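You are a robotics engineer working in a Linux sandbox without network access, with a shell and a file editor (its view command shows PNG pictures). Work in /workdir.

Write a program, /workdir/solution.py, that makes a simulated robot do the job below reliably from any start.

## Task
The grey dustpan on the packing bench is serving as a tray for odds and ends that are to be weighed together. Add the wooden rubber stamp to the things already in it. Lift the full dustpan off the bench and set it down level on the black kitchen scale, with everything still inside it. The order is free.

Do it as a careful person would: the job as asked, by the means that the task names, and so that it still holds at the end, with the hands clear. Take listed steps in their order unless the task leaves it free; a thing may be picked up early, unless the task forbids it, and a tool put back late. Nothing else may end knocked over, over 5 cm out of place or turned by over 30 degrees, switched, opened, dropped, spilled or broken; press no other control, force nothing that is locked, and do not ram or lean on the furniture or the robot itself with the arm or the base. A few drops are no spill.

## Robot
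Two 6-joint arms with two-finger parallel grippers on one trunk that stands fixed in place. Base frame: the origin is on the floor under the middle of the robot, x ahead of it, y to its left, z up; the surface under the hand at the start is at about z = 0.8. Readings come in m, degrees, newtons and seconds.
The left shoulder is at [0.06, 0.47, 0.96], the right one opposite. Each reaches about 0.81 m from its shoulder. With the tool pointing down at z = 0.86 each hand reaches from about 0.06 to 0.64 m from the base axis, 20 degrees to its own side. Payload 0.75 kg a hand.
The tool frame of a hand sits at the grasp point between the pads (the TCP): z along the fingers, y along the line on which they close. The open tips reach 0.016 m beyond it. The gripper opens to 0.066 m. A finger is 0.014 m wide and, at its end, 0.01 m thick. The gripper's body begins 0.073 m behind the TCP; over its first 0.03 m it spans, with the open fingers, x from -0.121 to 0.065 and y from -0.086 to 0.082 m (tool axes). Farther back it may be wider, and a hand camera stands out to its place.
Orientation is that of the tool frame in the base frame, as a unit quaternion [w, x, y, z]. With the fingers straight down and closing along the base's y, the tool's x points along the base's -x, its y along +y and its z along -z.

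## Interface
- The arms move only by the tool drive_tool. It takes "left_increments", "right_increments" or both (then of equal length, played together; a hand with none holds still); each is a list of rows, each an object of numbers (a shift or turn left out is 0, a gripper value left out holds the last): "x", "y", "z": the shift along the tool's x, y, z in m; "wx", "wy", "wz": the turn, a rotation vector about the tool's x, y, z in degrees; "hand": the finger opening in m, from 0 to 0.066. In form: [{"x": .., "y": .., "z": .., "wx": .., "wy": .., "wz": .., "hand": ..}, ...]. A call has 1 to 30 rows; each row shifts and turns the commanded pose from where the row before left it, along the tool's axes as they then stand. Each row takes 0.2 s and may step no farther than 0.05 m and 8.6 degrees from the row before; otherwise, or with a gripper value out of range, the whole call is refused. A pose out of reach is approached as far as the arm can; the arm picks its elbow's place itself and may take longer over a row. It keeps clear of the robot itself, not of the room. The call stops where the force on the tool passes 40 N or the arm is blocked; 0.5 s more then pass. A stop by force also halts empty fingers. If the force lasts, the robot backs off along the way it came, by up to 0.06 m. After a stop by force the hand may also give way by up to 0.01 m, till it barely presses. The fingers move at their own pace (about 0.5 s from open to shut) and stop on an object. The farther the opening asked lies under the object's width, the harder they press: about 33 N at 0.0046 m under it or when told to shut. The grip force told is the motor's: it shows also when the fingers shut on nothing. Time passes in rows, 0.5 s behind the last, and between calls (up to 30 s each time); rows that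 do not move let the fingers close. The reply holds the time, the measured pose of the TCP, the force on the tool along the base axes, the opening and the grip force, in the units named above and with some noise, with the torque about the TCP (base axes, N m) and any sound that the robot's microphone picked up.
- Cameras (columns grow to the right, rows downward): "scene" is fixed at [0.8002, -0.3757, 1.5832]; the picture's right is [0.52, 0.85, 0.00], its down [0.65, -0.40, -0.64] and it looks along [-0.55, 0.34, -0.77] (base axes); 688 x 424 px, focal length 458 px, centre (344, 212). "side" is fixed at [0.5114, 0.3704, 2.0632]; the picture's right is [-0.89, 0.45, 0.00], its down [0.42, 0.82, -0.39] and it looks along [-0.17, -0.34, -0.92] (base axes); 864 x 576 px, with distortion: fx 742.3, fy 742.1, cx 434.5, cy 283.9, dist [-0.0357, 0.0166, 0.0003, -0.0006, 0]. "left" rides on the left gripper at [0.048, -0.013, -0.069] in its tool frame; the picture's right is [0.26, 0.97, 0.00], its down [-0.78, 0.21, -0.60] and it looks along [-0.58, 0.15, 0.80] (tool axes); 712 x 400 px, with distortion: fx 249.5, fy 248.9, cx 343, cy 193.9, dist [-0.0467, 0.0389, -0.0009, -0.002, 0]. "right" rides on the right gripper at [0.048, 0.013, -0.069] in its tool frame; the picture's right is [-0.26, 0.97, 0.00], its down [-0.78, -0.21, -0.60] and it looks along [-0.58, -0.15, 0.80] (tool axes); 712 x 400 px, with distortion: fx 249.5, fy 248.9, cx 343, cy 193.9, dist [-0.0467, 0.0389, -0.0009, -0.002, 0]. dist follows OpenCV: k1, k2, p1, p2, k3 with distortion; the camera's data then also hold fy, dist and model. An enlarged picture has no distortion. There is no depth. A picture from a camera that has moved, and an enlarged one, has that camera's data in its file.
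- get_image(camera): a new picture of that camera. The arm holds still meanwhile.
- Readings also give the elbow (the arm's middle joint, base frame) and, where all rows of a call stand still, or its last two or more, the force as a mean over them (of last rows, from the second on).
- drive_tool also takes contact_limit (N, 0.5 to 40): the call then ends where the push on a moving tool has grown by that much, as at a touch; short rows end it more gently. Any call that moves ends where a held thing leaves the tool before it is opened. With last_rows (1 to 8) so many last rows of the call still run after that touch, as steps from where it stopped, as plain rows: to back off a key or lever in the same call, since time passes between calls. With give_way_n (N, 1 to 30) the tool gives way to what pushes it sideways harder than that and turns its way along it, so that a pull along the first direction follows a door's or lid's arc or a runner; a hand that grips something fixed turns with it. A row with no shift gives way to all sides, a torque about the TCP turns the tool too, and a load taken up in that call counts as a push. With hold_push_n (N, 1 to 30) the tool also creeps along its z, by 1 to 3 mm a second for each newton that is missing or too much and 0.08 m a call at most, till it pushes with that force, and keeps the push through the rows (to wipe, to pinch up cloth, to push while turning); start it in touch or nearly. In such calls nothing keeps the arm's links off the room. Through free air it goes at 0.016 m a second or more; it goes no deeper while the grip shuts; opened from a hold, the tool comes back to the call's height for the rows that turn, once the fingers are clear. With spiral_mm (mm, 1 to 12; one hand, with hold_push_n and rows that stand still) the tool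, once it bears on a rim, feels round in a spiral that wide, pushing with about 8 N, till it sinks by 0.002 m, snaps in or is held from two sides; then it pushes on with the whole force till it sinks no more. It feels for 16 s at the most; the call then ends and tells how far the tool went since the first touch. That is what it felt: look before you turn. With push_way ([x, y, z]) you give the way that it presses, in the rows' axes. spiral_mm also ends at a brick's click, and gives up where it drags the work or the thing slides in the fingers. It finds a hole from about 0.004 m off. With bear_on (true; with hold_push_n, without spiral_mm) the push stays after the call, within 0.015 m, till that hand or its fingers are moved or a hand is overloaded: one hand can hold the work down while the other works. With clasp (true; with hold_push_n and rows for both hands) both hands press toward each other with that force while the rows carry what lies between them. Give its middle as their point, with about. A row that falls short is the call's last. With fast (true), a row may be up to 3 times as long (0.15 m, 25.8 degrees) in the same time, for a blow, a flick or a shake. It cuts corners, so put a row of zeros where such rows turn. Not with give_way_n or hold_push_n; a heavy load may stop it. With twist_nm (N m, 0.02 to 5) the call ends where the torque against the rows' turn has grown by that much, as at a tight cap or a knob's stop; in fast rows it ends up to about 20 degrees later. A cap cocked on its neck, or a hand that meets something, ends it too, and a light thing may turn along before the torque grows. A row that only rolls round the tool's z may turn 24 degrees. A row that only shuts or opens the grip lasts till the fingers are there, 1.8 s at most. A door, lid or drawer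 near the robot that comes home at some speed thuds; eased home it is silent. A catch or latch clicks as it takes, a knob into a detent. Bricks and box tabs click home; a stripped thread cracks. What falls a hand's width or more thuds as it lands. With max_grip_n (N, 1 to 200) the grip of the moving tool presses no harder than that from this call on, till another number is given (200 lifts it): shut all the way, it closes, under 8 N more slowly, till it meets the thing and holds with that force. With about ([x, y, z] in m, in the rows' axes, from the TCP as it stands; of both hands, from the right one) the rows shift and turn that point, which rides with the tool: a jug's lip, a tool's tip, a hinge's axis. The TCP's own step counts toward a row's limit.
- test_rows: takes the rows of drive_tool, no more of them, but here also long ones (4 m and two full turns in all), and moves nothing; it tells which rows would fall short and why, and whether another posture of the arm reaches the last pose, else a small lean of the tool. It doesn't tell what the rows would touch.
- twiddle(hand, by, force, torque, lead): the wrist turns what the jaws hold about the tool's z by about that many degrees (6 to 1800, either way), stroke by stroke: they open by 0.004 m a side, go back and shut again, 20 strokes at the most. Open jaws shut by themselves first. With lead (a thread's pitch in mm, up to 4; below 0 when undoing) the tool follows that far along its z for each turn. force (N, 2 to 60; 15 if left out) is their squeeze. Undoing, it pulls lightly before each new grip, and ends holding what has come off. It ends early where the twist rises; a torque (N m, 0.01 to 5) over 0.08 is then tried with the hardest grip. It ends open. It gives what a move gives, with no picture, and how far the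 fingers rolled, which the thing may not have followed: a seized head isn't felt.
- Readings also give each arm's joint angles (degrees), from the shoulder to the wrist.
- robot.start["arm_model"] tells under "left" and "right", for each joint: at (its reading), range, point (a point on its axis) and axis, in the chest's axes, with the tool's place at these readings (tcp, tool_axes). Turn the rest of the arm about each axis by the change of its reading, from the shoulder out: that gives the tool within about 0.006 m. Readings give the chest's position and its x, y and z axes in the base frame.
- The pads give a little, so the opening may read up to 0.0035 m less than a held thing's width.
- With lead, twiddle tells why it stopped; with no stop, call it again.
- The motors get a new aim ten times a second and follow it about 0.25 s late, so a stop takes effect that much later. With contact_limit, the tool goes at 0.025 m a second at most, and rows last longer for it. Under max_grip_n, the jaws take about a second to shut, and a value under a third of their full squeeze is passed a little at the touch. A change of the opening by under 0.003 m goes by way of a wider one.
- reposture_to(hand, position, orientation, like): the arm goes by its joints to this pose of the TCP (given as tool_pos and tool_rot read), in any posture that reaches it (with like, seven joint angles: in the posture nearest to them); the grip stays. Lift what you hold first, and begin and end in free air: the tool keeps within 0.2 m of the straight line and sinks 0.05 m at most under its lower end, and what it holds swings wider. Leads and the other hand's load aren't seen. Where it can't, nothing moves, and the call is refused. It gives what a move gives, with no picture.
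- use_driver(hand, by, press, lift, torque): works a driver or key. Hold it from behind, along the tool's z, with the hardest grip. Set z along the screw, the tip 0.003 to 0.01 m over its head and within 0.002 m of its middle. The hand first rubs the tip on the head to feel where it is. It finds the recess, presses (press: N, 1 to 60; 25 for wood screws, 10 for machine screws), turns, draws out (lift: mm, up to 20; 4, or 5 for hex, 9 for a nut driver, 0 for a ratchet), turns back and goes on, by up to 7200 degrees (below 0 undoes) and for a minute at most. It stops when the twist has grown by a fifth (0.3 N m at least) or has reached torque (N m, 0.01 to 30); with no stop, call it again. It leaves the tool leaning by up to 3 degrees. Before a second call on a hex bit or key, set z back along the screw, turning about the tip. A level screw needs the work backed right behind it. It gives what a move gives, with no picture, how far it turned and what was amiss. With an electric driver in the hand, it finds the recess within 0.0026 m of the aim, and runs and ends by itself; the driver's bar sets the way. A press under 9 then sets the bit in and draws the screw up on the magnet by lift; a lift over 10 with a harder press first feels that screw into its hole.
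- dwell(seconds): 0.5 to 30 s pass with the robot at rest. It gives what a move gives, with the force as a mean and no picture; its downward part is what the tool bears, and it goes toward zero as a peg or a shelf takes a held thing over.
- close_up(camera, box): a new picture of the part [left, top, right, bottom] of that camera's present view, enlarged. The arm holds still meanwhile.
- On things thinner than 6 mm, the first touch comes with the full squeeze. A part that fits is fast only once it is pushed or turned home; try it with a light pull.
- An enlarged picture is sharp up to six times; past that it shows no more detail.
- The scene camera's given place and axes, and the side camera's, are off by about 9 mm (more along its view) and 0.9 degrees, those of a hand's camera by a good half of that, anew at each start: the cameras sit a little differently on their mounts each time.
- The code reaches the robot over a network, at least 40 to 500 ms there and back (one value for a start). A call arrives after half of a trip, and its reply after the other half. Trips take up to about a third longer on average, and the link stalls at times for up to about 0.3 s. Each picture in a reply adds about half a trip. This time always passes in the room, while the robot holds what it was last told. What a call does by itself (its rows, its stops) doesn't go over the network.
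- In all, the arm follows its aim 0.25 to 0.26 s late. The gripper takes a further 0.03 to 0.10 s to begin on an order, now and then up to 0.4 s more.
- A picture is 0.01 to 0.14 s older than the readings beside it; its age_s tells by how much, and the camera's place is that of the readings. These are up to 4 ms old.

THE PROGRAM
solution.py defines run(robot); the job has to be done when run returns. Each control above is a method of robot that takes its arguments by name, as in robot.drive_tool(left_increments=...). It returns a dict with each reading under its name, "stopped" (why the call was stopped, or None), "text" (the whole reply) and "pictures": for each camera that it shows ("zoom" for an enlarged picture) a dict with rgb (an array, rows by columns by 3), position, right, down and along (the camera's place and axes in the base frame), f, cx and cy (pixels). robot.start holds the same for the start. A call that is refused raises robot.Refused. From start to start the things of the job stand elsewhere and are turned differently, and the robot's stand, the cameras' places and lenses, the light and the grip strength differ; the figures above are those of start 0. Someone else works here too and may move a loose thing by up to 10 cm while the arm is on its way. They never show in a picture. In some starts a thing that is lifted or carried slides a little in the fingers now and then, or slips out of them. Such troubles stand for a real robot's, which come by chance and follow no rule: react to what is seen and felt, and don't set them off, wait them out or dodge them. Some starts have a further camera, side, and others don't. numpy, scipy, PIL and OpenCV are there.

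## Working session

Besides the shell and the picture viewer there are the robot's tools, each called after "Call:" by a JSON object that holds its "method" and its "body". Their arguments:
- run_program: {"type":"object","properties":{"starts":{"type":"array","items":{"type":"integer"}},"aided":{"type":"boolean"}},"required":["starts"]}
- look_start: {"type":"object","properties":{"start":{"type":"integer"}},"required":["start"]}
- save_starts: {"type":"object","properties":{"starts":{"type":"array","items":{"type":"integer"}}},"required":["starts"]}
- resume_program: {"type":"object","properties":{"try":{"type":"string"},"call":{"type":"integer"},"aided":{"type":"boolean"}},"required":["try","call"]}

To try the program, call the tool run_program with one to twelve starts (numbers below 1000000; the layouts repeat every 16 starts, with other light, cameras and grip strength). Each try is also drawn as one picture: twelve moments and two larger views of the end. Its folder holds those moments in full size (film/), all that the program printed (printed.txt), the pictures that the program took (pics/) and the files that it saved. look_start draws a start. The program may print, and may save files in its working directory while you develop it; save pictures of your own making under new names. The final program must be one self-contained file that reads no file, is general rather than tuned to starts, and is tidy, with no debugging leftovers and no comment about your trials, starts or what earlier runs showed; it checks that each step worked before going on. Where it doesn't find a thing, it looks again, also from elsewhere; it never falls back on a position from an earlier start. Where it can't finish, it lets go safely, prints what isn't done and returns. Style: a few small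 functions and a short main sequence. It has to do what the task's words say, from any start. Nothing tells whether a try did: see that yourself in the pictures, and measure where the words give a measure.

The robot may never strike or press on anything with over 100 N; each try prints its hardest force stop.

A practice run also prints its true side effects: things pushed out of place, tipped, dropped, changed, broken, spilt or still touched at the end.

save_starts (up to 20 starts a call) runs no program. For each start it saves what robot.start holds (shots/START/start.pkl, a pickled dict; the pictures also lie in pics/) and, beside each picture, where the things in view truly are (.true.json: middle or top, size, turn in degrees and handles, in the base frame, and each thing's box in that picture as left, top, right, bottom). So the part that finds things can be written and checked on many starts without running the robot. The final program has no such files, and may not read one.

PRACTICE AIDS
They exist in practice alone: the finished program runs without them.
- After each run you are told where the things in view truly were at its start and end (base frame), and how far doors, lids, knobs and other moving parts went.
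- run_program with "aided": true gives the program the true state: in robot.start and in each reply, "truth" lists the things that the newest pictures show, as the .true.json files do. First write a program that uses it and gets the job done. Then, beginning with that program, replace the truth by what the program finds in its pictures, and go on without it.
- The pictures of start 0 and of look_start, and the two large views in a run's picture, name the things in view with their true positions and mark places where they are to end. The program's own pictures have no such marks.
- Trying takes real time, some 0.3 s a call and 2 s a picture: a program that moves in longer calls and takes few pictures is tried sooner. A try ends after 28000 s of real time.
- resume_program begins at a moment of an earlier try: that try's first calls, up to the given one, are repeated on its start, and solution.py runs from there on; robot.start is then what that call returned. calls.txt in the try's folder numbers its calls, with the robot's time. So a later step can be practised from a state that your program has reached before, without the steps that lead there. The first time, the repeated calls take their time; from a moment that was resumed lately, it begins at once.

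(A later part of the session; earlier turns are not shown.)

```bash
cd /workdir; cat src/0_head.py src/1_poses.py src/2_shapes.py src/3_vision.py src/4_chain.py
```

```text
"""Put the rubber stamp into the dustpan, then set the dustpan down on the kitchen scale.

Things are found by fitting the outlines of simple solid models to the edges in the pictures: roughly
in a fixed camera, and exactly, relative to the fingers, in the camera of the hand that takes them.
Lengths are in metres and angles in degrees; poses are 4 x 4 matrices in the base frame.
"""
import itertools

import cv2
import numpy as np
from numpy.linalg import inv, norm
from scipy import ndimage
from scipy.spatial import ConvexHull
from scipy.spatial.transform import Rotation


class Setback(Exception):
    """A step did not work out; the robot has to look again before it goes on."""


# ---------------------------------------------------------------- poses

def shift(x=0.0, y=0.0, z=0.0):
    pose = np.eye(4)
    pose[:3, 3] = x, y, z
    return pose


def turn(x=0.0, y=0.0, z=0.0):
    """A turn by a rotation vector in degrees."""
    pose = np.eye(4)
    pose[:3, :3] = Rotation.from_rotvec([x, y, z], degrees=True).as_matrix()
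    return pose


def placed(position, axes):
    """The pose with this position and the axes of another pose."""
    pose = axes.copy()
    pose[:3, 3] = position
    return pose


def apply(pose, points):
    return np.asarray(points) @ pose[:3, :3].T + pose[:3, 3]


def nudge(pose, step):
    """Shift (m) and turn (degrees) a pose about its own origin, along the base axes."""
    return placed(pose[:3, 3] + step[:3], turn(*step[3:]) @ pose)


def gap(start, end):
    """The nudge that takes one pose to another."""
    spin = Rotation.from_matrix(end[:3, :3] @ start[:3, :3].T).as_rotvec(degrees=True)
    return np.r_[end[:3, 3] - start[:3, 3], spin]


def yaw(pose):
    return np.degrees(np.arctan2(pose[1, 0], pose[0, 0]))


def tilt(pose):
    return np.degrees(np.arccos(np.clip(pose[2, 2], -1, 1)))


def level(pose, height):
    """The pose upright at this height."""
    return shift(*pose[:2, 3], height) @ turn(z=yaw(pose))


# ---------------------------------------------------------------- shapes made of convex parts

class Part:
    """A convex solid with sample points along its edges. It looks brighter (contrast 1) or darker (-1)
    than what is around it, or either (0); with contrast None it only hides other parts."""

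    def __init__(self, corners, contrast=0, spacing=0.008):
        hull = ConvexHull(corners)
        self.corners, self.planes, self.contrast = hull.points, hull.equations, contrast
        samples = []
        for face, (ends, neighbours) in enumerate(zip(hull.simplices, hull.neighbors)):
            for k, other in enumerate(neighbours):
                if other > face and self.planes[face, :3] @ self.planes[other, :3] < 0.9999:
                    a, b = hull.points[np.delete(ends, k)]
                    n = int(np.ceil(norm(b - a) / spacing))
                    samples += [[*(a + (b - a) * (i + 0.5) / n), *((b - a) / n), face, other] for i in range(n)]
        samples = np.array(samples)
        self.points, self.steps, self.faces = samples[:, :3], samples[:, 3:6], samples[:, 6:].astype(int)

    def rim(self, eye):
        """Points of the outline seen from the eye, and the outward normals of their planes of sight."""
        facing = self.planes @ [*eye, 1] > 0
        on = facing[self.faces[:, 0]] != facing[self.faces[:, 1]]
        normals = np.cross(self.steps[on], self.points[on] - eye)
        outward = self.planes[self.faces[on], :3].sum(axis=1)
        return self.points[on], normals * np.sign((normals * outward).sum(axis=1, keepdims=True))

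    def hides(self, eye, points, depth):
        """Which of the rays from the eye to the points, cut to this share of their length, hit the part."""
        slope = (points - eye) @ self.planes[:, :3].T
        with np.errstate(divide='ignore', invalid='ignore'):
            meet = -(self.planes @ [*eye, 1]) / slope
        enter = np.where(slope < 0, meet, 0).max(axis=1)
        leave = np.where(slope > 0, meet, np.inf).min(axis=1)
        return enter < np.minimum(leave, depth)


def box(xs, ys, zs):
    return [(x, y, z) for x in xs for y in ys for z in zs]


def rounded_box(half_x, half_y, radius, zs):
    angles = np.radians(np.arange(0, 360, 15) + 7.5)
    return [(np.sign(c) * (half_x - radius) + radius * c, np.sign(s) * (half_y - radius) + radius * s, z)
            for c, s in zip(np.cos(angles), np.sin(angles)) for z in zs]


def lathe(profile, sides=24):
    """A body turned about the z axis from (radius, z) pairs."""
    angles = np.linspace(0, 2 * np.pi, sides, endpoint=False)
    return np.array([(r * np.cos(a), r * np.sin(a), z) for r, z in profile for a in angles])


class Shape:
    """Parts in a frame of their own, and the channel of a picture in which their outline shows.
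    Where that channel is a colour, only the outer outline of the whole shows."""

    def __init__(self, parts, channel='light'):
        self.parts, self.channel = parts, channel
        self.corners = np.concatenate([part.corners for part in parts])

    def outline(self, eye):
        """Visible outline points, the normals of their planes of sight, and their contrasts."""
        depth = 0.99 if self.channel == 'light' else np.inf
        rims = [(i, *part.rim(eye)) for i, part in enumerate(self.parts) if part.contrast is not None]
        owner = np.concatenate([[i] * len(points) for i, points, _ in rims]).astype(int)
        points, normals = (np.concatenate([rim[k] for rim in rims]) for k in (1, 2))
        seen = ~np.any([part.hides(eye, points, depth) & (owner != i) for i, part in enumerate(self.parts)], axis=0)
        return points[seen], normals[seen], np.array([self.parts[i].contrast for i in owner[seen]])


def fingers_shape():
    """The ends of the two wide open fingers, in the tool's frame."""
    parts = []
    for side in (-1, 1):
        y = side * WIDE_OPEN / 2
        tip = box((-0.0017, 0.0077), (y, y + side * 0.002), [0.016])
        root = box((-0.0184, 0.0244), [y + side * 0.0048], [-0.03]) + box((-0.0114, 0.0174), [y + side * 0.0219], [-0.03])
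        parts += [Part(tip + root, -1, 0.002), Part(box((-0.03, 0.03), (y, y + side * 0.03), (-0.024, -0.04)), None)]
    return Shape(parts)


def pan_shape():
    """The dustpan. Its origin is under the middle of its floor, with x toward the lip."""
    back, ridge, half, height = -0.0815, 0.0897, 0.1225, 0.045
    lip = box([ridge], (-0.121, 0.121), (0, 0.0105)) + box([0.1335], (-half, half), (0, 0.001))
    walls = [box((back, -0.032), ys, (0, height)) + box([0.1205], ys, (0, 0.0015)) for ys in ((-half, -0.121), (0.121, half))]
    walls.append(box((back, -0.08), (-half, half), (0, height)))
    handle = lathe([(0.0115, 0), (0.0125, 0.044), (0.0125, 0.09), (0.0105, 0.12), (0.004, 0.129)], 12)
    handle = apply(shift(back, 0, 0.042) @ turn(y=-86), handle)
    floor = box((back, ridge), (-half, half), (0, 0.003))
    return Shape([Part(lip, -1), Part(handle), Part(floor, None)] + [Part(wall) for wall in walls])


def scale_shapes():
    """The scale, and its display and tare button alone. The origin is under the middle; they lie toward -y.
    Parts that are listed more than once count for more."""
    display = Part(box((-0.031, 0.031), (-0.119, -0.095), (SCALE_TOP, SCALE_TOP + 0.0005)), 1, 0.004)
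    button = Part(lathe([(0.0095, 0), (0.0095, 0.003)], 16) + [0.078, -0.106, SCALE_TOP], 0, 0.003)
    body = Part(rounded_box(0.12, 0.14, 0.023, (0.006, SCALE_TOP)), -1)
    top = Part(rounded_box(0.119, 0.139, 0.023, (SCALE_TOP - 0.0005, SCALE_TOP)))
    controls = [display] * 2 + [button] * 3
    return Shape([body, top] + controls), Shape(controls)


def stamp_shape():
    """The stamp. Its origin is the middle of its knob. The block's long sides may bear a label."""
    knob = [(KNOB * np.sin(a), KNOB * np.cos(a)) for a in np.radians(np.arange(8, 125, 14))] + [(0.0065, -0.027)]
    neck = [(0.0065, -0.025), (0.009, -0.0445)]
    top = rounded_box(0.0315, 0.0152, 0.0035, (-0.0445, -0.047))
    ends = [apply(shift(x), rounded_box(0.004, 0.0152, 0.0035, (-0.045, -0.0575))) for x in (-0.0275, 0.0275)]
    middle = box((-0.027, 0.027), (-0.0148, 0.0148), (-0.046, -0.061))
    wooden = [lathe(knob, 20), lathe(neck, 12), top, *ends]
    return Shape([Part(corners, 1, 0.003) for corners in wooden] + [Part(middle, None)], 'wood')


BENCH = 0.8
SCALE_TOP = 0.024
PAN_FLOOR = 0.004
KNOB = 0.0165
KNOB_HEIGHT = 0.061
WIDE_OPEN = 0.066
FINGERS, PAN, STAMP, (SCALE, CONTROLS) = fingers_shape(), pan_shape(), stamp_shape(), scale_shapes()


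# ---------------------------------------------------------------- finding shapes in pictures

class View:
    """An undistorted picture with its camera's pose (x right, y down, z along)."""

    def __init__(self, picture):
        self.focal = np.array([picture['f'], picture.get('fy', picture['f'])])
        self.centre = np.array([picture['cx'], picture['cy']])
        self.pose = shift(*picture['position'])
        axes = np.c_[picture['right'], picture['down'], picture['along']]
        self.pose[:3, :3] = Rotation.from_matrix(axes).as_matrix()
        rgb = np.asarray(picture['rgb'], np.uint8)
        self.usable = np.ones(rgb.shape[:2], np.uint8)
        if picture.get('dist') is not None:
            lens = np.array([[self.focal[0], 0, self.centre[0]], [0, self.focal[1], self.centre[1]], [0, 0, 1]])
            rgb, self.usable = (cv2.undistort(im, lens, np.array(picture['dist'], float)) for im in (rgb, self.usable))
        self.usable = cv2.erode(self.usable, np.ones((7, 7), np.uint8), borderValue=0)
        self.rgb = rgb
        self.channels = colour_channels(rgb)

    def project(self, points):
        local = apply(inv(self.pose), points)
        return self.centre + self.focal * local[..., :2] / np.maximum(local[..., 2:], 1e-3)

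    def shows(self, pixels):
        return sample(self.usable, pixels, cv2.INTER_NEAREST) > 0

    def cover(self, pixels):
        """Leave out the part of the picture that these pixels span."""
        cv2.fillConvexPoly(self.usable, cv2.convexHull(np.clip(pixels, -2e4, 2e4).astype(np.int32)), 0)

    def outline(self, shape, pose):
        """A shape's outline in this picture: points (base frame), pixels, pixel normals, contrasts, weights."""
        points, normals, contrast = shape.outline(apply(inv(pose), self.pose[:3, 3]))
        points = apply(pose, points)
        pixels = self.project(points)
        normals = (normals @ pose[:3, :3].T @ self.pose[:3, :3])[:, :2]
        size = norm(normals, axis=1)
        weights = size / np.maximum(norm(points - self.pose[:3, 3], axis=1), 0.02)
        shown = self.shows(pixels) & (size > 0)
        return points[shown], pixels[shown], normals[shown] / size[shown, None], contrast[shown], weights[shown] / weights.sum()


def sample(image, pixels, mode=cv2.INTER_LINEAR):
    grid = np.clip(pixels, -1e4, 1e4).astype(np.float32).reshape(len(pixels), -1, 2)
    return cv2.remap(image, grid, None, mode).reshape(pixels.shape[:-1])


def colour_channels(rgb):
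    """Brightness and the likeness to the stamp's wood, scaled so that a clear edge is a step of about one."""
    logs = np.log(cv2.GaussianBlur(rgb.astype(np.float32), (0, 0), 0.7) + 12)
    warm, green = logs[..., 0] - logs[..., 2], logs[..., 1] - (logs[..., 0] + logs[..., 2]) / 2
    grey = (np.abs(warm) < 0.35) & (logs[..., 1] > 4.3)
    warm, green = warm - np.median(warm[grey]), green - np.median(green[grey])
    wood = np.interp(warm, (0, 0.6, 0.85, 1.05), (0, 1, 1, 0)) * np.clip(2 - np.abs(green - 0.03) / 0.09, 0, 1)
    return {'light': logs.mean(axis=2) / 0.15, 'wood': 2 * wood.astype(np.float32)}


def edge_strength(view, shape, pixels, normals, contrast, offsets):
    """How much the picture looks like the shape's edge at these offsets along each normal, from 0 to 1."""
    image = view.channels[shape.channel]
    spots = pixels[:, None] + normals[:, None] * offsets[:, None]
    across, along = normals[:, None] * 1.0, normals[:, None, ::-1] * [1.0, -1.0]
    step = sum(sample(image, spots - across + k * along) - sample(image, spots + across + k * along) for k in (-1.5, 0, 1.5)) / 3
    side = sample(image, spots + along) - sample(image, spots - along)
    step = np.where(contrast[:, None] == 0, np.abs(step), step * contrast[:, None])
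    step = np.maximum(step - np.abs(side), 0) * view.shows(spots)
    return step / (step + 0.35)


def match(view, shape, pose, least=0.5):
    """The share of the shape's outline that lies on edges of the picture: of what is in view, but of so much at least."""
    _, pixels, normals, contrast, weights = view.outline(shape, pose)
    if weights.sum() < 0.15:
        return 0.0
    strength = edge_strength(view, shape, pixels, normals, contrast, np.array([-1.0, 0.0, 1.0])).max(axis=1)
    return float(strength @ weights / max(weights.sum(), least))


def refine(view, shape, pose, spread, reaches=(12, 8, 5, 3, 2), prior=None):
    """Pull a pose onto the edges in the picture. It stays near the prior within about the spread (a nudge)."""
    prior = pose if prior is None else prior
    for reach in reaches:
        points, pixels, normals, contrast, weights = view.outline(shape, pose)
        if len(points) < 12:
            break
        offsets = np.arange(-reach - 1, reach + 1.1, 0.5)
        strength = edge_strength(view, shape, pixels, normals, contrast, offsets)
        peak = (strength >= np.roll(strength, 1, 1)) & (strength >= np.roll(strength, -1, 1))
        strength = strength ** 2 * peak
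        arms = points - pose[:3, 3]
        motions = [np.broadcast_to(axis, arms.shape) for axis in np.eye(3)] + [np.cross(np.radians(axis), arms) for axis in np.eye(3)]
        slopes = np.stack([((view.project(points + 1e-4 * m) - pixels) * normals).sum(axis=1) / 1e-4 for m in motions], axis=1)
        trust = 40 * weights / weights.sum()
        step = np.zeros(6)
        for width in reach * np.array([0.6, 0.5, 0.4, 0.35, 0.3, 0.3]) + 0.3:
            votes = strength * np.exp(-0.5 * ((offsets - (slopes @ step)[:, None]) / width) ** 2)
            total = votes.sum(axis=1)
            weighted = slopes.T * trust * total / (total + 0.15) / width ** 2
            stiffness = 1 / np.asarray(spread) ** 2
            step = np.linalg.solve(weighted @ slopes + np.diag(stiffness),
                                   weighted @ (votes @ offsets / (total + 1e-9)) + stiffness * gap(pose, prior))
        pose = nudge(pose, step)
    return pose


def edge_maps(view, channel, blur):
    """For twelve directions, how near each pixel is to an edge that gets darker in that direction."""
    image = view.channels[channel]
    slope_x, slope_y = (cv2.Sobel(image, cv2.CV_32F, *order) / 4 * view.usable for order in ((1, 0), (0, 1)))
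    size = np.hypot(slope_x, slope_y) + 1e-6
    maps = []
    for angle in np.radians(np.arange(0, 360, 30)):
        fit = np.clip(-(slope_x * np.cos(angle) + slope_y * np.sin(angle)) / size, 0, 1) ** 8 * size ** 2 / (size ** 2 + 0.15)
        fit = cv2.blur(fit.astype(np.float32), (3, 3))
        maps.append(cv2.GaussianBlur(cv2.dilate(fit, np.ones((blur | 1,) * 2, np.uint8)), (0, 0), blur / 2))
    signed = np.array(maps)
    either = np.maximum(signed, np.roll(signed, 6, axis=0))
    return np.concatenate([signed - 0.5 * signed.mean(axis=0), either - 0.5 * either.mean(axis=0)])


def search(view, shape, guesses, spread, tries=3000, keep=8, blur=5, least=0.5):
    """The best pose within the spread (a nudge) of any of the guesses, and its match."""
    maps = edge_maps(view, shape.channel, blur)
    random = np.random.default_rng(0)
    spread = np.asarray(spread, float)
    found = []
    for guess in guesses:
        points, _, normals, contrast, weights = view.outline(shape, guess)
        if weights.sum() < 0.15:
            continue
        pick = np.searchsorted(np.cumsum(weights), (np.arange(80) + 0.5) / 80 * weights.sum())
        angle = np.degrees(np.arctan2(normals[pick, 1], normals[pick, 0])) + 180 * (contrast[pick] < 0)
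        layer = np.round(angle / 30).astype(int) % 12 + 12 * (contrast[pick] == 0)
        steps = random.uniform(-1, 1, (tries, 6)) * spread
        for narrow in (0.25, 0.12, 0):
            turns = Rotation.from_rotvec(steps[:, 3:], degrees=True).as_matrix()
            pixels = view.project((points[pick] - guess[:3, 3]) @ turns.transpose(0, 2, 1) + guess[:3, 3] + steps[:, None, :3])
            columns, rows = np.clip(np.round(pixels), 0, [maps.shape[2] - 1, maps.shape[1] - 1]).astype(int).transpose(2, 0, 1)
            scores = (maps[layer, rows, columns] * view.usable[rows, columns]).mean(axis=1) * min(1, weights.sum() / least)
            best = steps[np.argsort(-scores)[:max(4, tries // 100)]]
            steps = np.clip(np.concatenate([best, np.repeat(best, 30, axis=0)]), -spread, spread)
            steps[len(best):] += random.normal(size=(30 * len(best), 6)) * spread * narrow
        found += [(scores.max(), nudge(guess, best[0]), guess)]
    found.sort(key=lambda entry: -entry[0])
    poses = [refine(view, shape, pose, spread + 1e-5, (1.5 * blur, blur, 3, 2, 2), guess) for _, pose, guess in found[:keep]]
    return max(((pose, match(view, shape, pose, least)) for pose in poses), key=lambda entry: entry[1], default=(None, 0.0))


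# ---------------------------------------------------------------- the arms

class Chain:
    """An arm's kinematics, from the robot's own description of it."""

    def __init__(self, start, side):
        model = start['arm_model'][side]
        chest = shift(*start['chest position'])
        chest[:3, :3] = np.array(start['chest axes']).T
        self.used = [i for i, (low, high) in enumerate(model['range']) if high > low]
        self.at, self.limits, axes, points = (np.array(model[key], float)[self.used] for key in ('at', 'range', 'axis', 'point'))
        self.axes = axes @ chest[:3, :3].T / norm(axes, axis=1, keepdims=True)
        self.points = apply(chest, points)
        self.tool = shift(*model['tcp'])
        self.tool[:3, :3] = Rotation.from_matrix(np.array(model['tool_axes']).T).as_matrix()
        self.tool = chest @ self.tool

    def forward(self, joints):
        """The tool's pose, and its nudge for one degree of each joint."""
        pose, axes, points = np.eye(4), [], []
        for axis, point, angle in zip(self.axes, self.points, joints - self.at):
            axes.append(pose[:3, :3] @ axis)
            points.append(apply(pose, point))
            pose = pose @ shift(*point) @ turn(*axis * angle) @ shift(*-point)
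        pose = pose @ self.tool
        return pose, np.c_[np.cross(np.radians(axes), pose[:3, 3] - points), axes].T

    def solve(self, pose, joints):
        """The joint angles for a pose, found from those given; None if it is out of reach."""
        for _ in range(30):
            reached, slopes = self.forward(joints)
            miss = gap(reached, pose)
            if norm(miss[:3]) < 2e-4 and norm(miss[3:]) < 0.05:
                return joints
            step = np.linalg.lstsq(slopes, miss, rcond=None)[0]
            joints = np.clip(joints + step * min(1, 25 / np.abs(step).max()), *self.limits.T)
        return None
```

```bash
cd /workdir; cat src/5_arm.py src/6_find.py
```

```text
DOWN = turn(y=180)
STAND_OFF = 0.09
BLOCKED = 15  # newtons; more than the joints' friction makes up


class Arm:
    """One arm with its gripper and its hand camera."""

    def __init__(self, robot, side):
        self.robot, self.side, self.reply, self.shut = robot, side, robot.start, False
        self.chain = chain = Chain(robot.start, side)
        self.shoulder, self.wrist = chain.points[1], apply(inv(chain.tool), chain.points[4])
        self.length = norm(np.diff(chain.points[[1, 2, 4]], axis=0), axis=1).sum()
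        self.brightest = robot.start['pictures'][side]['rgb']
        self.mount = inv(self.pose()) @ View(robot.start['pictures'][side]).pose
        self.rest = shift(0.24, self.shoulder[1], BENCH + 0.33) @ turn(y=-30) @ DOWN
        self.rest_joints = chain.solve(self.rest, chain.at)

    def pose(self):
        w, x, y, z = self.reply[self.side + '_tool_rot']
        pose = shift(*self.reply[self.side + '_tool_pos'])
        pose[:3, :3] = Rotation.from_quat([x, y, z, w]).as_matrix()
        return pose

    def opening(self):
        return self.reply[self.side + '_gripper_width']

    def holds(self):
        return self.shut and self.opening() > 0.0015

    def twist(self, pose):
        """By how much the hand is turned away from the arm's own direction."""
        outward = pose[:2, 3] - self.shoulder[:2]
        return np.degrees(np.arccos(np.clip(-pose[:2, 0] @ outward / norm(pose[:2, 0]) / norm(outward), -1, 1)))

    def slack(self, pose):
        """How much farther than to this pose the arm could stretch."""
        return self.length - norm(apply(pose, self.wrist) - self.shoulder)

    def reaches(self, poses, slack=0.022):
        """Whether the arm gets to these poses in turn, neither stretched out nor near a joint's limit."""
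        if min(map(self.slack, poses)) < slack:
            return False
        joints = self.rest_joints
        for pose in poses:
            joints = self.chain.solve(pose, joints) if self.twist(pose) < 100 else None
            if joints is None or np.abs(joints[:, None] - self.chain.limits).min() < 10:
                return False
        return True

    def drive(self, rows, **options):
        for first in range(0, len(rows), 30):
            self.reply = self.robot.drive_tool(**{self.side + '_increments': rows[first:first + 30]}, **options)
            if self.reply['stopped']:
                raise Setback(f"the {self.side} arm was stopped: {self.reply['stopped']}")

    def glide(self, target, pace=0.03):
        """One straight move toward a pose, by about this far a row."""
        pose = self.pose()
        whole = gap(pose, target)
        count = int(max(norm(whole[:3]) / pace, norm(whole[3:]) / (200 * pace))) + 1
        rows = []
        for _ in range(count):
            step = gap(np.eye(4), inv(pose) @ nudge(pose, whole / count))
            rows.append(dict(zip(('x', 'y', 'z', 'wx', 'wy', 'wz'), step.tolist())))
            pose = nudge(pose, whole / count)
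        self.drive(rows)

    def move(self, target, pace=0.03, tolerance=0.005):
        """Go to a pose, and make up for what the soft joints leave of the way. Where the hand bears on something, ease off."""
        for _ in range(7):
            self.glide(target, pace)
            if self.reply[self.side + '_force'][2] > BLOCKED:
                self.glide(shift(z=0.008) @ self.pose(), pace)
                return
            miss = gap(self.pose(), target)
            if norm(miss[:3]) < tolerance and norm(miss[3:]) < 300 * tolerance:
                return

    def grip(self, opening):
        self.shut = self.shut or opening == 0
        self.drive([{'hand': opening}])
        self.shut = opening == 0

    def touch_down(self, push):
        """Sink straight down until what is held bears with so many newtons on what is under it."""
        for _ in range(5):
            height = self.pose()[2, 3]
            self.drive([{}] * 20, hold_push_n=push, push_way=(-self.pose()[2, :3]).tolist())
            if height - self.pose()[2, 3] < 0.004:
                return

    def travel(self, target):
        """Go to a pose by way of the free air over the bench, leaving and arriving along the fingers."""
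        here = self.pose()
        height = max(BENCH + 0.17, min(here[2, 3], target[2, 3]))
        for pose in (here, target):
            if pose[2, 3] < height - 0.02:
                self.glide(pose @ shift(z=(height - pose[2, 3]) / min(pose[2, 2], -0.5)), 0.02)
        self.move(target, tolerance=0.008)

    def park(self):
        if norm(gap(self.pose(), self.rest)[:3]) > 0.03:
            self.travel(self.rest)

    def look(self):
        """A picture of the wide open hand's camera, placed by where the fingers appear, and with them left out.
        The black fingers show best in the brightest of all such pictures so far."""
        picture = self.robot.get_image(camera=self.side)['pictures'][self.side]
        self.brightest = np.maximum(self.brightest, picture['rgb'])
        view = View(picture)
        tool = view.pose @ inv(self.mount)
        seen, quality = search(View({**picture, 'rgb': self.brightest}), FINGERS, [tool] * 6, spread(0.012, 0.012, 0.7, 0.7), blur=7)
        if quality > 0.6:
            view.pose = tool @ inv(seen) @ view.pose
        corners = np.array([(0.010, 0.031, 0.018), (-0.004, 0.031, 0.018), (0.019, 0.061, -0.03), (-0.02, 0.036, -0.03)])
        for side in (-1, 1):
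            tips, roots = view.project(apply(tool, corners * [1, side, 1])).reshape(2, 2, 2)
            view.cover(np.r_[tips, tips + 20 * (roots - tips)])
        return view


# ---------------------------------------------------------------- finding the things on the bench

WORK_AREA = np.array(box((0.2, 0.62), (-0.56, 0.42), (BENCH, BENCH + 0.08)))
FOUND = 0.5
GLIMPSED = 0.15  # the match of a stamp between the fingers


def spread(sideways, up, lean, spin):
    return np.array([sideways, sideways, up, lean, lean, spin])


def close_view(robot, camera, points):
    """An enlarged picture of a fixed camera that takes in these points."""
    whole = View(robot.start['pictures'][camera])
    size = np.array(whole.usable.shape[::-1])
    pixels = whole.project(points)
    low = np.clip(pixels.min(axis=0), 0, size - 60)
    high = np.clip(pixels.max(axis=0), low + 60, size)
    return View(robot.close_up(camera=camera, box=[int(v) for v in (*low, *high)])['pictures']['zoom'])


def along_ray(view, point, height):
    """The point at this height on the camera's line of sight through the given one."""
    eye = view.pose[:3, 3]
    return eye + (point - eye) * (height - eye[2]) / (point[2] - eye[2])


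def at_rest(view, pose, like):
    """A fitted pose with the height and lean of a thing that rests: a picture tells little of how far off it is."""
    return placed(along_ray(view, pose[:3, 3], like[2, 3]), turn(z=gap(like, pose)[5]) @ like)


def misjudged(view, pose, error):
    """A pose with an error (a nudge) in height and lean added to it, on the same line of sight."""
    return placed(along_ray(view, pose[:3, 3], pose[2, 3] + error[2]), nudge(pose, error))


def bench_grid(yaws):
    return [shift(x, y, BENCH) @ turn(z=a) for x in (0.32, 0.42, 0.52) for y in np.arange(-0.4, 0.31, 0.1) for a in yaws]


def find_scale(view, lean):
    """The scale's pose. Its outline doesn't tell at which end the button is; the controls have to show."""
    pose, quality = search(view, SCALE, bench_grid(range(0, 180, 30)), spread(0.05, 0.01 * lean, 0.6 * lean, 15), tries=1000)
    if pose is not None:
        pose, quality = search(view, SCALE, [pose, pose @ turn(z=180)] * 2, spread(0.012, 0.008 * lean, 0.5 * lean, 2), tries=1000)
    if quality > FOUND and match(view, CONTROLS, pose) > 0.15 + match(view, CONTROLS, pose @ turn(z=180)):
        yield at_rest(view, pose, shift(z=BENCH) @ turn(z=yaw(pose)))


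def find_pan(view, lean):
    pose, quality = search(view, PAN, bench_grid((-30, 0, 30)), spread(0.05, 0.012, 1.5 * lean, 15), tries=1500)
    if pose is not None:
        pose, quality = search(view, PAN, [pose] * 4, spread(0.02, 0.015, 8, 8))
    if quality > FOUND:
        yield at_rest(view, pose, shift(z=BENCH) @ turn(z=yaw(pose)))


def wooden_spots(view, cell=0.04):
    """Places on the bench where something of the stamp's colour shows."""
    rows, columns = np.nonzero((view.channels['wood'] > 1) & (view.usable > 0))
    rays = np.c_[(np.c_[columns, rows] - view.centre) / view.focal, np.ones(len(rows))] @ view.pose[:3, :3].T
    depths = (BENCH + 0.03 - view.pose[2, 3]) / np.minimum(rays[:, 2], -0.1)
    spots = view.pose[:3, 3] + rays * depths[:, None]
    areas = (depths / view.focal[0]) ** 2 * np.all((spots > WORK_AREA[0]) & (spots < WORK_AREA[-1]), axis=1)
    owner = np.unique(np.floor(spots[:, :2] / cell), axis=0, return_inverse=True)[1].ravel()
    return [spots[owner == i].mean(axis=0) for i in np.nonzero(np.bincount(owner, areas) > 2.5e-4)[0]]


def find_stamp(view, lean):
    """An upright stamp may look like one that lies away from the eye, on a long side or on an end.
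    Both poses are given, the upright one first unless it fits clearly worse."""
    upright = [shift(z=KNOB_HEIGHT) @ turn(z=a) for a in range(0, 180, 30)]
    lying = [shift(z=height) @ turn(z=a) @ fallen @ shift(z=0.03)
             for height, fallen in ((KNOB, turn(x=90)), (0.024, turn(y=105))) for a in range(0, 360, 30)]
    spots, found = wooden_spots(view), []
    for favour, ways in ((0.07, upright), (0, lying)):
        guesses = [shift(*spot[:2], BENCH) @ way for spot in spots for way in ways]
        pose, quality = search(view, STAMP, guesses, spread(0.025, 0.01, 2 + 2 * lean, 15), tries=500, keep=12, blur=3, least=1)
        if quality > FOUND:
            found.append((quality + favour, at_rest(view, pose, min(guesses, key=lambda guess: norm(gap(guess, pose)[3:])))))
    return [pose for _, pose in sorted(found, key=lambda entry: -entry[0])]


class Thing:
    """Where a thing is, by how much each fixed camera misjudges its height and lean, and where a hand didn't find it."""

    def __init__(self, name, shape, finder):
        self.name, self.shape, self.finder = name, shape, finder
        self.pose, self.errors, self.missed, self.doubted = None, {}, [], False

    def misses(self, pose):
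        return sum(norm(gap(pose, missed)[:3]) < 0.02 for missed in self.missed)

    def seen_in(self, view, lean):
        """The likeliest pose in a picture whose camera may lean off by about so many degrees, or None."""
        return min((pose for pose in self.finder(view, lean) if self.misses(pose) < 3), key=self.misses, default=None)


class Lookout:
    """Keeps track of the things, as far as it can with one camera, the first in its list, so that their poses agree."""

    def __init__(self, robot, arms):
        self.robot, self.arms = robot, arms
        self.cameras = [camera for camera in ('scene', 'side') if camera in robot.start['pictures']]
        self.pan, self.scale = Thing('dustpan', PAN, find_pan), Thing('scale', SCALE, find_scale)
        self.stamp = Thing('stamp', STAMP, find_stamp)
        self.first_load, self.stamp_spot, self.stamp_taken = None, None, False

    def view_of(self, thing, camera=None, margin=0.05):
        points = apply(thing.pose, thing.shape.corners)[:, None] + box(*[(-margin, margin)] * 3)
        view = close_view(self.robot, camera or self.cameras[0], points.reshape(-1, 3))
        if thing is self.scale and self.pan.pose is not None:
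            view.cover(view.project(apply(self.pan.pose, PAN.corners)))
        return view

    def follow(self, thing, camera=None, resting=True, needed=FOUND):
        """Look for a thing around where it should be, and tell whether it shows; right there, with the match needed.
        A pose farther off has to fit clearly better, and a half hidden thing keeps a pose that still fits."""
        camera = camera or self.cameras[0]
        view, error = self.view_of(thing, camera), thing.errors.get(camera)
        guess = thing.pose if error is None else misjudged(view, thing.pose, error)
        shown = view.outline(thing.shape, guess)[-1].sum()
        share = min(1, 2 * shown)
        if error is not None and shown < 0.65 and match(view, thing.shape, guess) > 0.6 * share * needed:
            return True
        guesses = [guess if resting else shift(z=-drop) @ guess for drop in (0, 0, 0, 0.02, 0.04)]
        seen, quality = search(view, thing.shape, guesses, spread(0.035, 0.015, 2 if resting else 6, 10))
        if error is not None:
            near = search(view, thing.shape, [guess] * 2, spread(0.012, 0.002 if resting else 0.006, 0.7, 3), tries=1000)
            seen, quality = near if near[1] > quality - 0.04 else (seen, quality)
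        if seen is None or quality <= share * (needed if norm(gap(guess, seen)[:3]) < 0.025 else FOUND):
            return False
        if resting or error is None:
            thing.pose = at_rest(view, seen, thing.pose)
            thing.errors.setdefault(camera, gap(thing.pose, seen) * [0, 0, 1, 1, 1, 0])
        else:
            thing.pose = misjudged(view, seen, -error)
        return True

    def spot(self, thing, camera):
        """Look for a thing all over the bench, and tell whether it shows. What looks like it has to bear a closer look."""
        view, before = close_view(self.robot, camera, WORK_AREA), thing.pose
        for _ in range(3):
            thing.pose = thing.seen_in(view, 1)
            if thing.pose is None:
                break
            if self.follow(thing, camera):
                return True
            view.cover(view.project(apply(thing.pose, thing.shape.corners)))
        thing.pose = before
        return False

    def locate(self, thing):
        return thing.pose is not None and self.follow(thing) or self.spot(thing, self.cameras[0])

    def find(self, thing):
        """Look for a thing from one place after another, with the fixed cameras and then the hands'; tell whether it shows."""
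        if self.locate(thing) or any(self.spot(thing, camera) for camera in self.cameras[1:]):
            return True
        for x, y, arm in itertools.product((0.3, 0.4), (0.28, 0.08), self.arms):
            arm.grip(WIDE_OPEN)
            arm.travel(shift(x, np.copysign(y, arm.shoulder[1]), BENCH + 0.28) @ DOWN)
            thing.pose = thing.seen_in(arm.look(), 5)
            arm.park()
            if thing.pose is not None:
                return True
        return False

    def settle_pan(self):
        """Mend the pan's pose by what it rests on: the bench, the scale, or both, when it leans on the scale's edge."""
        view = View(self.robot.start['pictures'][self.cameras[0]])
        low, half, high = (at_rest(view, self.pan.pose, level(self.pan.pose, BENCH + k * SCALE_TOP)) for k in (0, 0.5, 1))
        apart = abs((inv(self.scale.pose) @ low)[1, 3])
        self.pan.pose = low if apart > 0.28 else half if apart > 0.13 else high
        if self.pan.pose is not half:
            self.pan.errors.clear()
        self.follow(self.pan, resting=False)

    def check_unmoved(self, thing, seen):
        """Give up a grasp if the thing is no longer where it was. Where the fixed camera can't tell, the pose seen from
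        the hand counts; as that may be off by as much, no grasp is given up twice in a row."""
        before = thing.pose
        now = thing.pose if self.follow(thing) else seen
        thing.doubted = norm(gap(before, now)[:2]) > 0.02 and not thing.doubted
        if thing.doubted:
            raise Setback(f'the {thing.name} seems to have been moved')

    def survey(self):
        """With the arms out of the way, find all three things."""
        for arm in self.arms:
            arm.park()
        for _ in range(len(self.cameras)):
            if self.locate(self.pan) and self.locate(self.scale):
                break
            self.cameras.append(self.cameras.pop(0))
        else:
            for thing in (self.pan, self.scale):
                if not self.find(thing):
                    raise Setback(f'the {thing.name} is nowhere to be seen')
        self.settle_pan()
        if self.first_load is None:
            self.first_load = self.load_colours()
        self.trace_stamp()

    def trace_stamp(self):
        """Find the stamp, first where it was put. There less of its outline has to show, as it may adjoin things of its colour.
        Once it has been taken off the bench, out of the pan's way, it may stay hidden; then it has no pose."""
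        self.stamp.pose = None if self.stamp_spot is None else self.pan.pose @ self.stamp_spot
        if self.stamp.pose is not None and self.follow(self.stamp, needed=0.4) or self.find(self.stamp):
            self.stamp_spot = inv(self.pan.pose) @ self.stamp.pose if self.stamp_in_pan() else None
            self.stamp_taken = self.stamp_in_pan()
        elif not self.stamp_taken:
            raise Setback('the stamp is nowhere to be seen')

    def stamp_in_pan(self):
        x, y, _ = apply(inv(self.pan.pose) @ self.stamp.pose, [0, 0, -0.04])
        return abs(x) < 0.085 and abs(y) < 0.12

    def pan_on_scale(self):
        miss = gap(WEIGHING_PLACE, inv(self.scale.pose) @ self.pan.pose)
        return abs(miss[0]) < 0.025 and -0.012 < miss[1] < 0.02 and abs(miss[5]) < 10

    def load_is_whole(self):
        """Whether each colour that the pan held at first is still in it. The walls hide more or less of each."""
        return np.all(self.load_colours() > self.first_load / 4 - 1e-4)

    def load_colours(self, cell=0.002):
        """How much of the pan's floor is covered by things of each strong hue, in square metres."""
        floor = pan_floor((-0.078, 0.088), (-0.12, 0.12), cell)
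        colours = sample_colours(self.view_of(self.pan), apply(self.pan.pose, floor))
        hue, saturation, _ = cv2.cvtColor(colours / np.median(colours, axis=(0, 1)), cv2.COLOR_RGB2HSV).reshape(-1, 3).T
        return np.bincount(np.round(hue[saturation > 0.4] / 30).astype(int) % 12, minlength=12) * cell ** 2


def pan_floor(xs, ys, cell):
    return np.stack(np.meshgrid(np.arange(*xs, cell), np.arange(*ys, cell), PAN_FLOOR + 0.004), axis=-1)[:, :, 0]


def sample_colours(view, points):
    pixels = view.project(points)
    return np.stack([sample(view.rgb[..., i].astype(np.float32), pixels) for i in range(3)], axis=-1)
```

```bash
cd /workdir; cat src/7_steps.py; cat dev/harness.py; cat dev/fault_drop.py
```

```text
# ---------------------------------------------------------------- the steps of the job

WEIGHING_PLACE = shift(0, 0.042, SCALE_TOP)  # off the middle, so that the pan doesn't rest on the tare button
STAMP_LIFT = 0.072
PAN_LIFT = 0.055
PAN_STRIDE = 0.045  # from one look to the next, so that a pan that has slid is not dragged far
MOST_STEPS = 24
HAND_BODY = np.array(box(np.linspace(-0.121, 0.065, 7), np.linspace(-0.086, 0.086, 7), [-0.073]))
STAMP_EDGES = box(np.linspace(-0.032, 0.032, 7), (-0.015, 0.015), (-0.045, -0.06)) + box((-0.012, 0.012), (-0.012, 0.012), [0.012])
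OPEN_FINGERS = np.array(box([0], (-0.04, 0.04), [0.016]) + box((-0.015, 0.015), (-0.055, 0.055), [-0.03]))


def plan(arms, pose, grasps, places, ease, allowed=lambda tool: True):
    """The cheapest way for one arm to take a thing and put it down. Grasps and places come as (cost, pose).
    It costs much to leave the arm less slack than the ease: stretched out, it cannot lift, and misreads its forces."""
    options = []
    for (grasp_cost, grasp), (place_cost, place), arm in itertools.product(grasps, places, arms):
        strain = max(0, ease - arm.slack(pose @ grasp), ease - arm.slack(place @ grasp))
        options.append((grasp_cost + place_cost + 4000 * strain + 0.05 * arm.twist(pose @ grasp), arm, grasp, place))
    for _, arm, grasp, place in sorted(options, key=lambda option: option[0]):
        ends = pose @ grasp, place @ grasp
        way = [step for end in ends for step in (end @ shift(z=-STAND_OFF), end, shift(z=STAMP_LIFT) @ end)]
        if allowed(ends[1]) and arm.reaches(way):
            return arm, grasp, place
    raise Setback('no arm reaches both the thing and its place')


def trued(arm, aim, seen, known):
    """An aim taken from the hand's camera, mended for the way there. The hand leans otherwise than it reads,
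    by as much as a thing's seen pose is turned from its known one."""
    here = arm.pose()[:3, 3]
    return placed(here + known[:3, :3] @ seen[:3, :3].T @ (aim[:3, 3] - here), aim)


def take(lookout, arm, thing, grasp, last_look, opening, widths, flat):
    """Close in on a thing by what the hand's camera shows of it, and grip it. On a flat part the fingers are set square."""
    pose, aim = thing.pose, thing.pose @ grasp
    arm.grip(WIDE_OPEN)
    arm.look()
    arm.travel(aim @ shift(z=-last_look - 0.06))
    leeways = spread(0.05, 0.025, 7, 10), spread(0.014, 0.014, 3.5, 3.5), spread(0.007, 0.007, 2.5, 2.5)
    for leeway, distance in zip(leeways, (last_look + 0.025, last_look, None)):
        pose, quality = search(arm.look(), thing.shape, [pose] * 8, leeway)
        if quality < 0.45:
            thing.missed.append(thing.pose)
            raise Setback(f'the {thing.name} is not where it was seen')
        if leeway is leeways[0]:
            lookout.check_unmoved(thing, pose)
        wanted = pose @ grasp
        aim = wanted if flat and arm.reaches([wanted], 0.008) else placed(wanted[:3, 3], aim)
        if distance:
            arm.move(aim @ shift(z=-distance), 0.012)
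    arm.grip(opening)
    arm.move(trued(arm, aim, pose, thing.pose) if flat else aim, 0.01, 0.003)
    arm.grip(0)
    if not widths[0] < arm.opening() < widths[1]:
        raise Setback(f'the fingers missed the {thing.name}')


def check_hold(arm, thing):
    if not arm.holds():
        raise Setback(f'the {thing.name} slipped out of the fingers')


def set_down(arm, push):
    """Rest what the hand holds on what is under it, open the fingers and draw them back."""
    if arm.holds():
        arm.touch_down(push)
    arm.grip(min(arm.opening() + 0.025, WIDE_OPEN))
    arm.glide(arm.pose() @ shift(z=-0.06), 0.012)


def clear_of(pan, points):
    """Whether these points of the hand stay above the pan with its load, and above the bench."""
    x, y, _ = apply(inv(pan), points).T
    height = np.interp(x, (-0.22, -0.21, 0.045, 0.06, 0.12), (0, 0.054, 0.054, 0.018, 0)) * (np.abs(y) < 0.13)
    return np.all(points[:, 2] > np.where(height > 0, pan[2, 3] + height, BENCH) + 0.002)


def stamp_grasps(stamp, pan):
    """Ways to grip the knob from above. It costs to lean the hand, and to close it askew of a stamp that has fallen over."""
    knob = shift(*stamp[:2, 3], max(stamp[2, 3], BENCH + 0.023))
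    grasps = []
    for heading, pitch in itertools.product(range(-180, 180, 15), range(0, 46, 5)):
        tool = knob @ turn(z=heading) @ turn(y=-pitch) @ DOWN
        askew = abs(tool[:3, 1] @ stamp[:3, 2])
        if askew < 0.7 and clear_of(pan, apply(tool, np.r_[HAND_BODY, OPEN_FINGERS])):
            grasps.append((pitch + 200 * askew ** 2, inv(stamp) @ tool))
    return grasps


def room_in_pan(view, pan, cell=0.002):
    """Points of the pan's floor (in its frame), and how far each is from the walls, from what lies there and from what isn't seen."""
    floor = pan_floor((-0.07, 0.072), (-0.09, 0.12), cell)
    colours = np.log(sample_colours(view, apply(pan, floor)) + 12)
    warm, light = cv2.blur(colours[..., 0] - colours[..., 2], (2, 2)), cv2.medianBlur(colours.mean(axis=2), 5)
    coloured = np.abs(warm - np.median(warm)) > 0.2
    bright = cv2.morphologyEx(light, cv2.MORPH_TOPHAT, np.ones((19, 19))) > 0.25
    taken = ndimage.binary_fill_holes(coloured) | ndimage.binary_opening(bright, np.ones((4, 4)))
    free = view.shows(view.project(apply(pan, floor))) & ~taken
    return floor, cell * ndimage.distance_transform_edt(np.pad(free, 1))[1:-1, 1:-1]


def stamp_places(view, pan, stamp):
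    """The best free place in the pan for each way of turning the stamp. The tighter it is, the more it costs.
    The knob keeps away from the back wall, where the fingers will grip the pan."""
    floor, room = room_in_pan(view, pan)
    cell = floor[0, 1, 0] - floor[0, 0, 0]
    cells = np.stack(np.meshgrid(*map(np.arange, room.shape[::-1])), axis=-1)
    places = []
    for angle in range(-180, 180, 15):
        turned = placed([0, 0, 0], turn(z=angle) @ stamp)
        footprint = apply(turned, STAMP_EDGES)[:, :2] @ pan[:2, :2] / cell
        nearness = np.exp([-sample(room, cells + point) / 0.008 for point in footprint])
        crowding = nearness.max(axis=0) + nearness.mean(axis=0) + 2 * (floor[..., 0] < -0.019)
        best = np.unravel_index(crowding.argmin(), room.shape)
        spot = apply(pan, [*floor[best][:2], PAN_FLOOR + stamp[2, 3] - BENCH])
        places.append((200 * crowding[best] + 0.02 * abs(angle), placed(spot, turned)))
    return places


def stamp_halts(scale, stamp):
    """Places on the bench beside the scale, at a high cost, for the other arm to take over."""
    spot = apply(scale, [-0.04, 0.22, stamp[2, 3] - BENCH])
    return [(1000, placed(spot, turn(z=angle) @ stamp)) for angle in range(-180, 180, 30)]


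def add_stamp(lookout):
    """Carry the stamp toward the pan, and into it if one arm reaches that far."""
    stamp, pan = lookout.stamp, lookout.pan
    places = stamp_places(lookout.view_of(pan), pan.pose, stamp.pose) + stamp_halts(lookout.scale.pose, stamp.pose)
    arm, grasp, place = plan(lookout.arms, stamp.pose, stamp_grasps(stamp.pose, pan.pose), places, 0.07,
                             lambda tool: clear_of(pan.pose, apply(tool, HAND_BODY)))
    spot = inv(pan.pose) @ place

    def bring(goal):
        arm.move(nudge(arm.pose(), gap(stamp.pose, goal)), 0.015)
        stamp.pose = goal
        check_hold(arm, stamp)

    take(lookout, arm, stamp, grasp, last_look=0.03, opening=WIDE_OPEN, widths=(0.022, 0.04), flat=False)
    lookout.stamp_taken = True
    lookout.follow(stamp, needed=GLIMPSED)
    bring(shift(z=STAMP_LIFT + pan.pose[2, 3] - BENCH) @ stamp.pose)
    for _ in range(3):
        bring(shift(z=STAMP_LIFT) @ pan.pose @ spot)
        lookout.locate(pan)
        lookout.follow(stamp, needed=GLIMPSED)
        if norm(gap(stamp.pose, pan.pose @ spot)[:2]) < 0.012:
            break
    bring(shift(z=0.015) @ pan.pose @ spot)
    set_down(arm, 2)
    lookout.stamp_spot = spot


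def pan_grasps():
    """Ways to grip the back wall beside the handle, near the centre of mass. Held by the handle, the full pan tips forward."""
    return [(abs(lean - 15), shift(-0.0807, -0.04 * side, 0.028) @ turn(z=90 * side) @ turn(y=-lean) @ DOWN)
            for side in (1, -1) for lean in range(5, 26, 5)]


def pan_places(pan, scale):
    """The place on the scale, and at a high cost those on the bench on the way there, for the other arm to take over."""
    halts = np.arange(0.3, (inv(scale) @ pan)[1, 3] - 0.04, 0.02)
    return [(0, scale @ WEIGHING_PLACE)] + [(400 * y, scale @ shift(0, y)) for y in halts]


def carry_pan(lookout):
    """Carry the pan toward the scale, and onto it if one arm reaches that far."""
    pan, scale = lookout.pan, lookout.scale
    arm, grasp, place = plan(lookout.arms, pan.pose, pan_grasps(), pan_places(pan.pose, scale.pose), 0.1)
    spot = inv(scale.pose) @ place

    def bring(goal, tolerance):
        arm.move(goal @ inv(pan.pose) @ arm.pose(), 0.012, tolerance)
        pan.pose = goal
        check_hold(arm, pan)

    take(lookout, arm, pan, grasp, last_look=0.08, opening=0.024, widths=(0.0015, 0.008), flat=True)
    lookout.locate(pan)
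    way = np.zeros(6)
    for _ in range(20):
        bring(level(nudge(pan.pose, way), BENCH + PAN_LIFT), 0.008)
        lookout.follow(pan, resting=False)
        if pan.pose[2, 3] < BENCH + PAN_LIFT - 0.02 or tilt(pan.pose) > 7:
            raise Setback('the dustpan slid in the fingers')
        if norm(gap(pan.pose, scale.pose)[:2]) > 0.2:
            lookout.locate(scale)
        way = gap(pan.pose, scale.pose @ spot)
        if norm(way[:2]) < 0.015:
            break
        way *= min(1, PAN_STRIDE / norm(way[:2]))
    bring(shift(z=0.012) @ scale.pose @ spot, 0.005)
    set_down(arm, 4)
    pan.pose = scale.pose @ spot


def next_step(lookout):
    """With the hands free, look at the bench. Tell what isn't done, and the step that does it."""
    for arm in lookout.arms:
        if arm.shut:
            set_down(arm, 3)
    lookout.survey()
    if lookout.stamp.pose is not None and not lookout.stamp_in_pan():
        return 'the stamp is not in the dustpan, nor the dustpan weighed with it', add_stamp
    if not lookout.pan_on_scale():
        return 'the dustpan is not on the scale', carry_pan
    if lookout.stamp.pose is None:
        return 'the stamp is nowhere to be seen, and may not be in the dustpan', None
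    if not lookout.load_is_whole():
        return 'something that was in the dustpan is no longer seen in it', None
    return None, None


def run(robot):
    lookout = Lookout(robot, [Arm(robot, 'right'), Arm(robot, 'left')])
    undone = 'the stamp, the dustpan and the scale were not all found'
    for steps_left in range(MOST_STEPS, -1, -1):
        try:
            undone, step = next_step(lookout)
            if not (step and steps_left):
                break
            step(lookout)
        except (Setback, robot.Refused) as setback:
            print(f'Looking again, since {setback}.')
    print(f'Not done: {undone}.' if undone else 'Done: the dustpan is on the scale, with the stamp and its other things in it.')


# ================================================================ DEV HARNESS
import pickle as _pk, time as _time, builtins as _bi, traceback as _tb
np.set_printoptions(precision=3, suppress=True, linewidth=220)
_LOG = None
_FITS = []
_S = dict(truth=[], pic=None, t=0.0, calls=0)
def log(*a):
    _bi.print(f"[{_S['calls']:3d} {_S['t']:5.1f}]", *a, file=_LOG, flush=True)
def _name(shape):
    return {id(PAN): 'pan', id(SCALE): 'scale', id(STAMP): 'stamp', id(CONTROLS): 'display'}.get(id(shape), 'other')
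def _fmt(p):
    if p is None: return 'None'
    return '(%.0f %.0f %.0f | %.1f %.1f %.1f)' % (*(p[:3, 3] * 1e3), *gap(np.eye(4), p)[3:])
def _truth(kind):
    nm = {'pan': 'dustpan', 'scale': 'kitchen scale', 'stamp': 'rubber stamp'}.get(kind)
    out = ''
    for t in _S['truth']:
        if t['name'] == nm:
            if 'top' in t: out += ' top%s' % t['top']
            else: out += ' yaw %s tilt %s z%s' % (t.get('yaw'), t.get('tilt'), t.get('foot_top_z')) + (' h%s' % t['handles'][0] if 'handles' in t else ' c%s' % t.get('centre'))
    return out and ' TRUE' + out
_search = search
def search(view, shape, guesses, spread, *a, **k):
    t = _time.process_time(); pose, q = _search(view, shape, guesses, spread, *a, **k)
    n = _name(shape)
    d = '' if pose is None or len(guesses) > 12 or not len(guesses) else ' d%s' % np.round(gap(guesses[0], pose) * [1e3, 1e3, 1e3, 1, 1, 1], 0).astype(int)
    log(f"  fit {n} {getattr(view,'tag','')} q={q:.2f} {_fmt(pose) if n != 'other' else ''}{d} {_time.process_time() - t:.1f}s{_truth(n)}")
    if n != 'other' or q < 0.6:
        _FITS.append(dict(shape=n, call=_S['calls'], tag=getattr(view, 'tag', ''), jpg=cv2.imencode('.png', view.rgb)[1], usable=cv2.imencode('.png', view.usable)[1], pose=view.pose, focal=view.focal, centre=view.centre,
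                          guess=guesses[0] if len(guesses) else None, spread=np.array(spread), fit=pose, q=q, truth=_S['truth']))
    return pose, q
_vinit = View.__init__
def _vi(self, picture):
    _vinit(self, picture); self.tag = _S['pic']
View.__init__ = _vi
class _Robot:
    def __init__(s, r): s._r = r; s.start = r.start; s.Refused = r.Refused
    def __getattr__(s, n):
        f = getattr(s._r, n)
        def call(**k):
            r = f(**k); _S['calls'] += 1
            _S['t'] = r.get('clock', _S['t'])
            if r.get('pictures'): _S['truth'] = r.get('truth', []); _S['pic'] = k.get('camera')
            if r['stopped']: log('STOPPED', r['stopped'])
            return r
        return call
def _wrap(cls, name, after):
    f = getattr(cls, name)
    def g(self, *a, **k):
        c = _S['calls']; p = self.pose()
        r = f(self, *a, **k); after(self, p, _S['calls'] - c, *a); return r
    setattr(cls, name, g)
def _st(a): return f"w={a.opening():.4f} g={a.reply[a.side+'_gripper_force']} F={a.reply[a.side+'_force']}"
_wrap(Arm, 'move', lambda a, p, n, t, *r: log(f"{a.side} move {_fmt(t @ DOWN)} n={n} miss={np.round(gap(t, a.pose()) * [1e3,1e3,1e3,1,1,1],1)} {_st(a)}"))
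_wrap(Arm, 'grip', lambda a, p, n, w: log(f"{a.side} grip {w} moved={np.round(gap(p, a.pose()) * [1e3,1e3,1e3,1,1,1],1)} {_st(a)}"))
_wrap(Arm, 'touch_down', lambda a, p, n, *r: log(f"{a.side} touch moved={np.round(gap(p, a.pose()) * [1e3,1e3,1e3,1,1,1],1)} {_st(a)} {a.reply['text'][:0]}"))
_CMD = {}
_JL = []
_drive = Arm.drive
def _dr(self, rows, **k):
    c = _CMD.setdefault(self.side, self.pose())
    q0 = np.array(self.reply[self.side + '_joint angles'])[self.chain.used]; t0 = self.reply['clock']
    for r in rows: c = c @ shift(r.get('x', 0), r.get('y', 0), r.get('z', 0)) @ turn(r.get('wx', 0), r.get('wy', 0), r.get('wz', 0))
    _CMD[self.side] = c
    try: _drive(self, rows, **k)
    finally:
        q = np.array(self.reply[self.side + '_joint angles'])[self.chain.used]
        _JL.append(dict(side=self.side, call=_S['calls'], cmd=c, pose=self.pose(), q=q, q0=q0, t0=t0, t=self.reply['clock'], n=len(rows), k=k, F=self.reply[self.side + '_force'], text=self.reply['text'], w=self.opening()))
    if 'hold_push_n' in k and _S['truth']:
        self.robot.get_image(camera='scene'); log('   after touch', _truth('stamp' if self.opening() > 0.026 else 'pan'))
Arm.drive = _dr
_glide = Arm.glide
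def _gl(self, target, *a, **k):
    _glide(self, target, *a, **k); _JL[-1]['target'] = target
Arm.glide = _gl
_plan = plan
def plan(arms, pose, *a, **k):
    t = _time.process_time(); r = _plan(arms, pose, *a, **k)
    log(f"plan {r[0].side} tool {_fmt(pose @ r[1] @ DOWN)} -> {_fmt(r[2] @ r[1] @ DOWN)} place {_fmt(r[2])} {_time.process_time() - t:.1f}s"); return r
_lc = Lookout.load_colours
def _lcw(self):
    r = _lc(self); log('load', (r * 1e4).round()); return r
Lookout.load_colours = _lcw
def print(*a):
    log('PRINT', *a); _bi.print(*a)
_run = run
def run(robot):
    global _LOG
    _LOG = open('log.txt', 'w'); _S['truth'] = robot.start.get('truth', [])
    try: _run(_Robot(robot))
    except Exception: log(_tb.format_exc()); raise
    finally: _pk.dump(_FITS, open('fits.pkl', 'wb')); _pk.dump((_JL, {k: v for k, v in robot.start.items() if k != 'pictures'}), open('moves.pkl', 'wb'))


# ---- DEV fault: the stamp is let go once, early in the carry
_F = dict(n=0)
_check = check_hold
def check_hold(arm, thing):
    if thing.name == 'stamp' and _F['n'] == 0:
        _F['n'] = 1
        k = int(abs(arm.pose()[0, 3]) * 1e4) % 3
        arm.glide(arm.pose() @ [turn(y=15), turn(y=-15), turn(x=12)][k] @ shift(z=-0.01), 0.02)
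        log('FAULT drop', k)
        arm.robot.drive_tool(**{arm.side + '_increments': [{'hand': 0.05}]})
        arm.drive([{'hand': 0}])
    _check(arm, thing)
```

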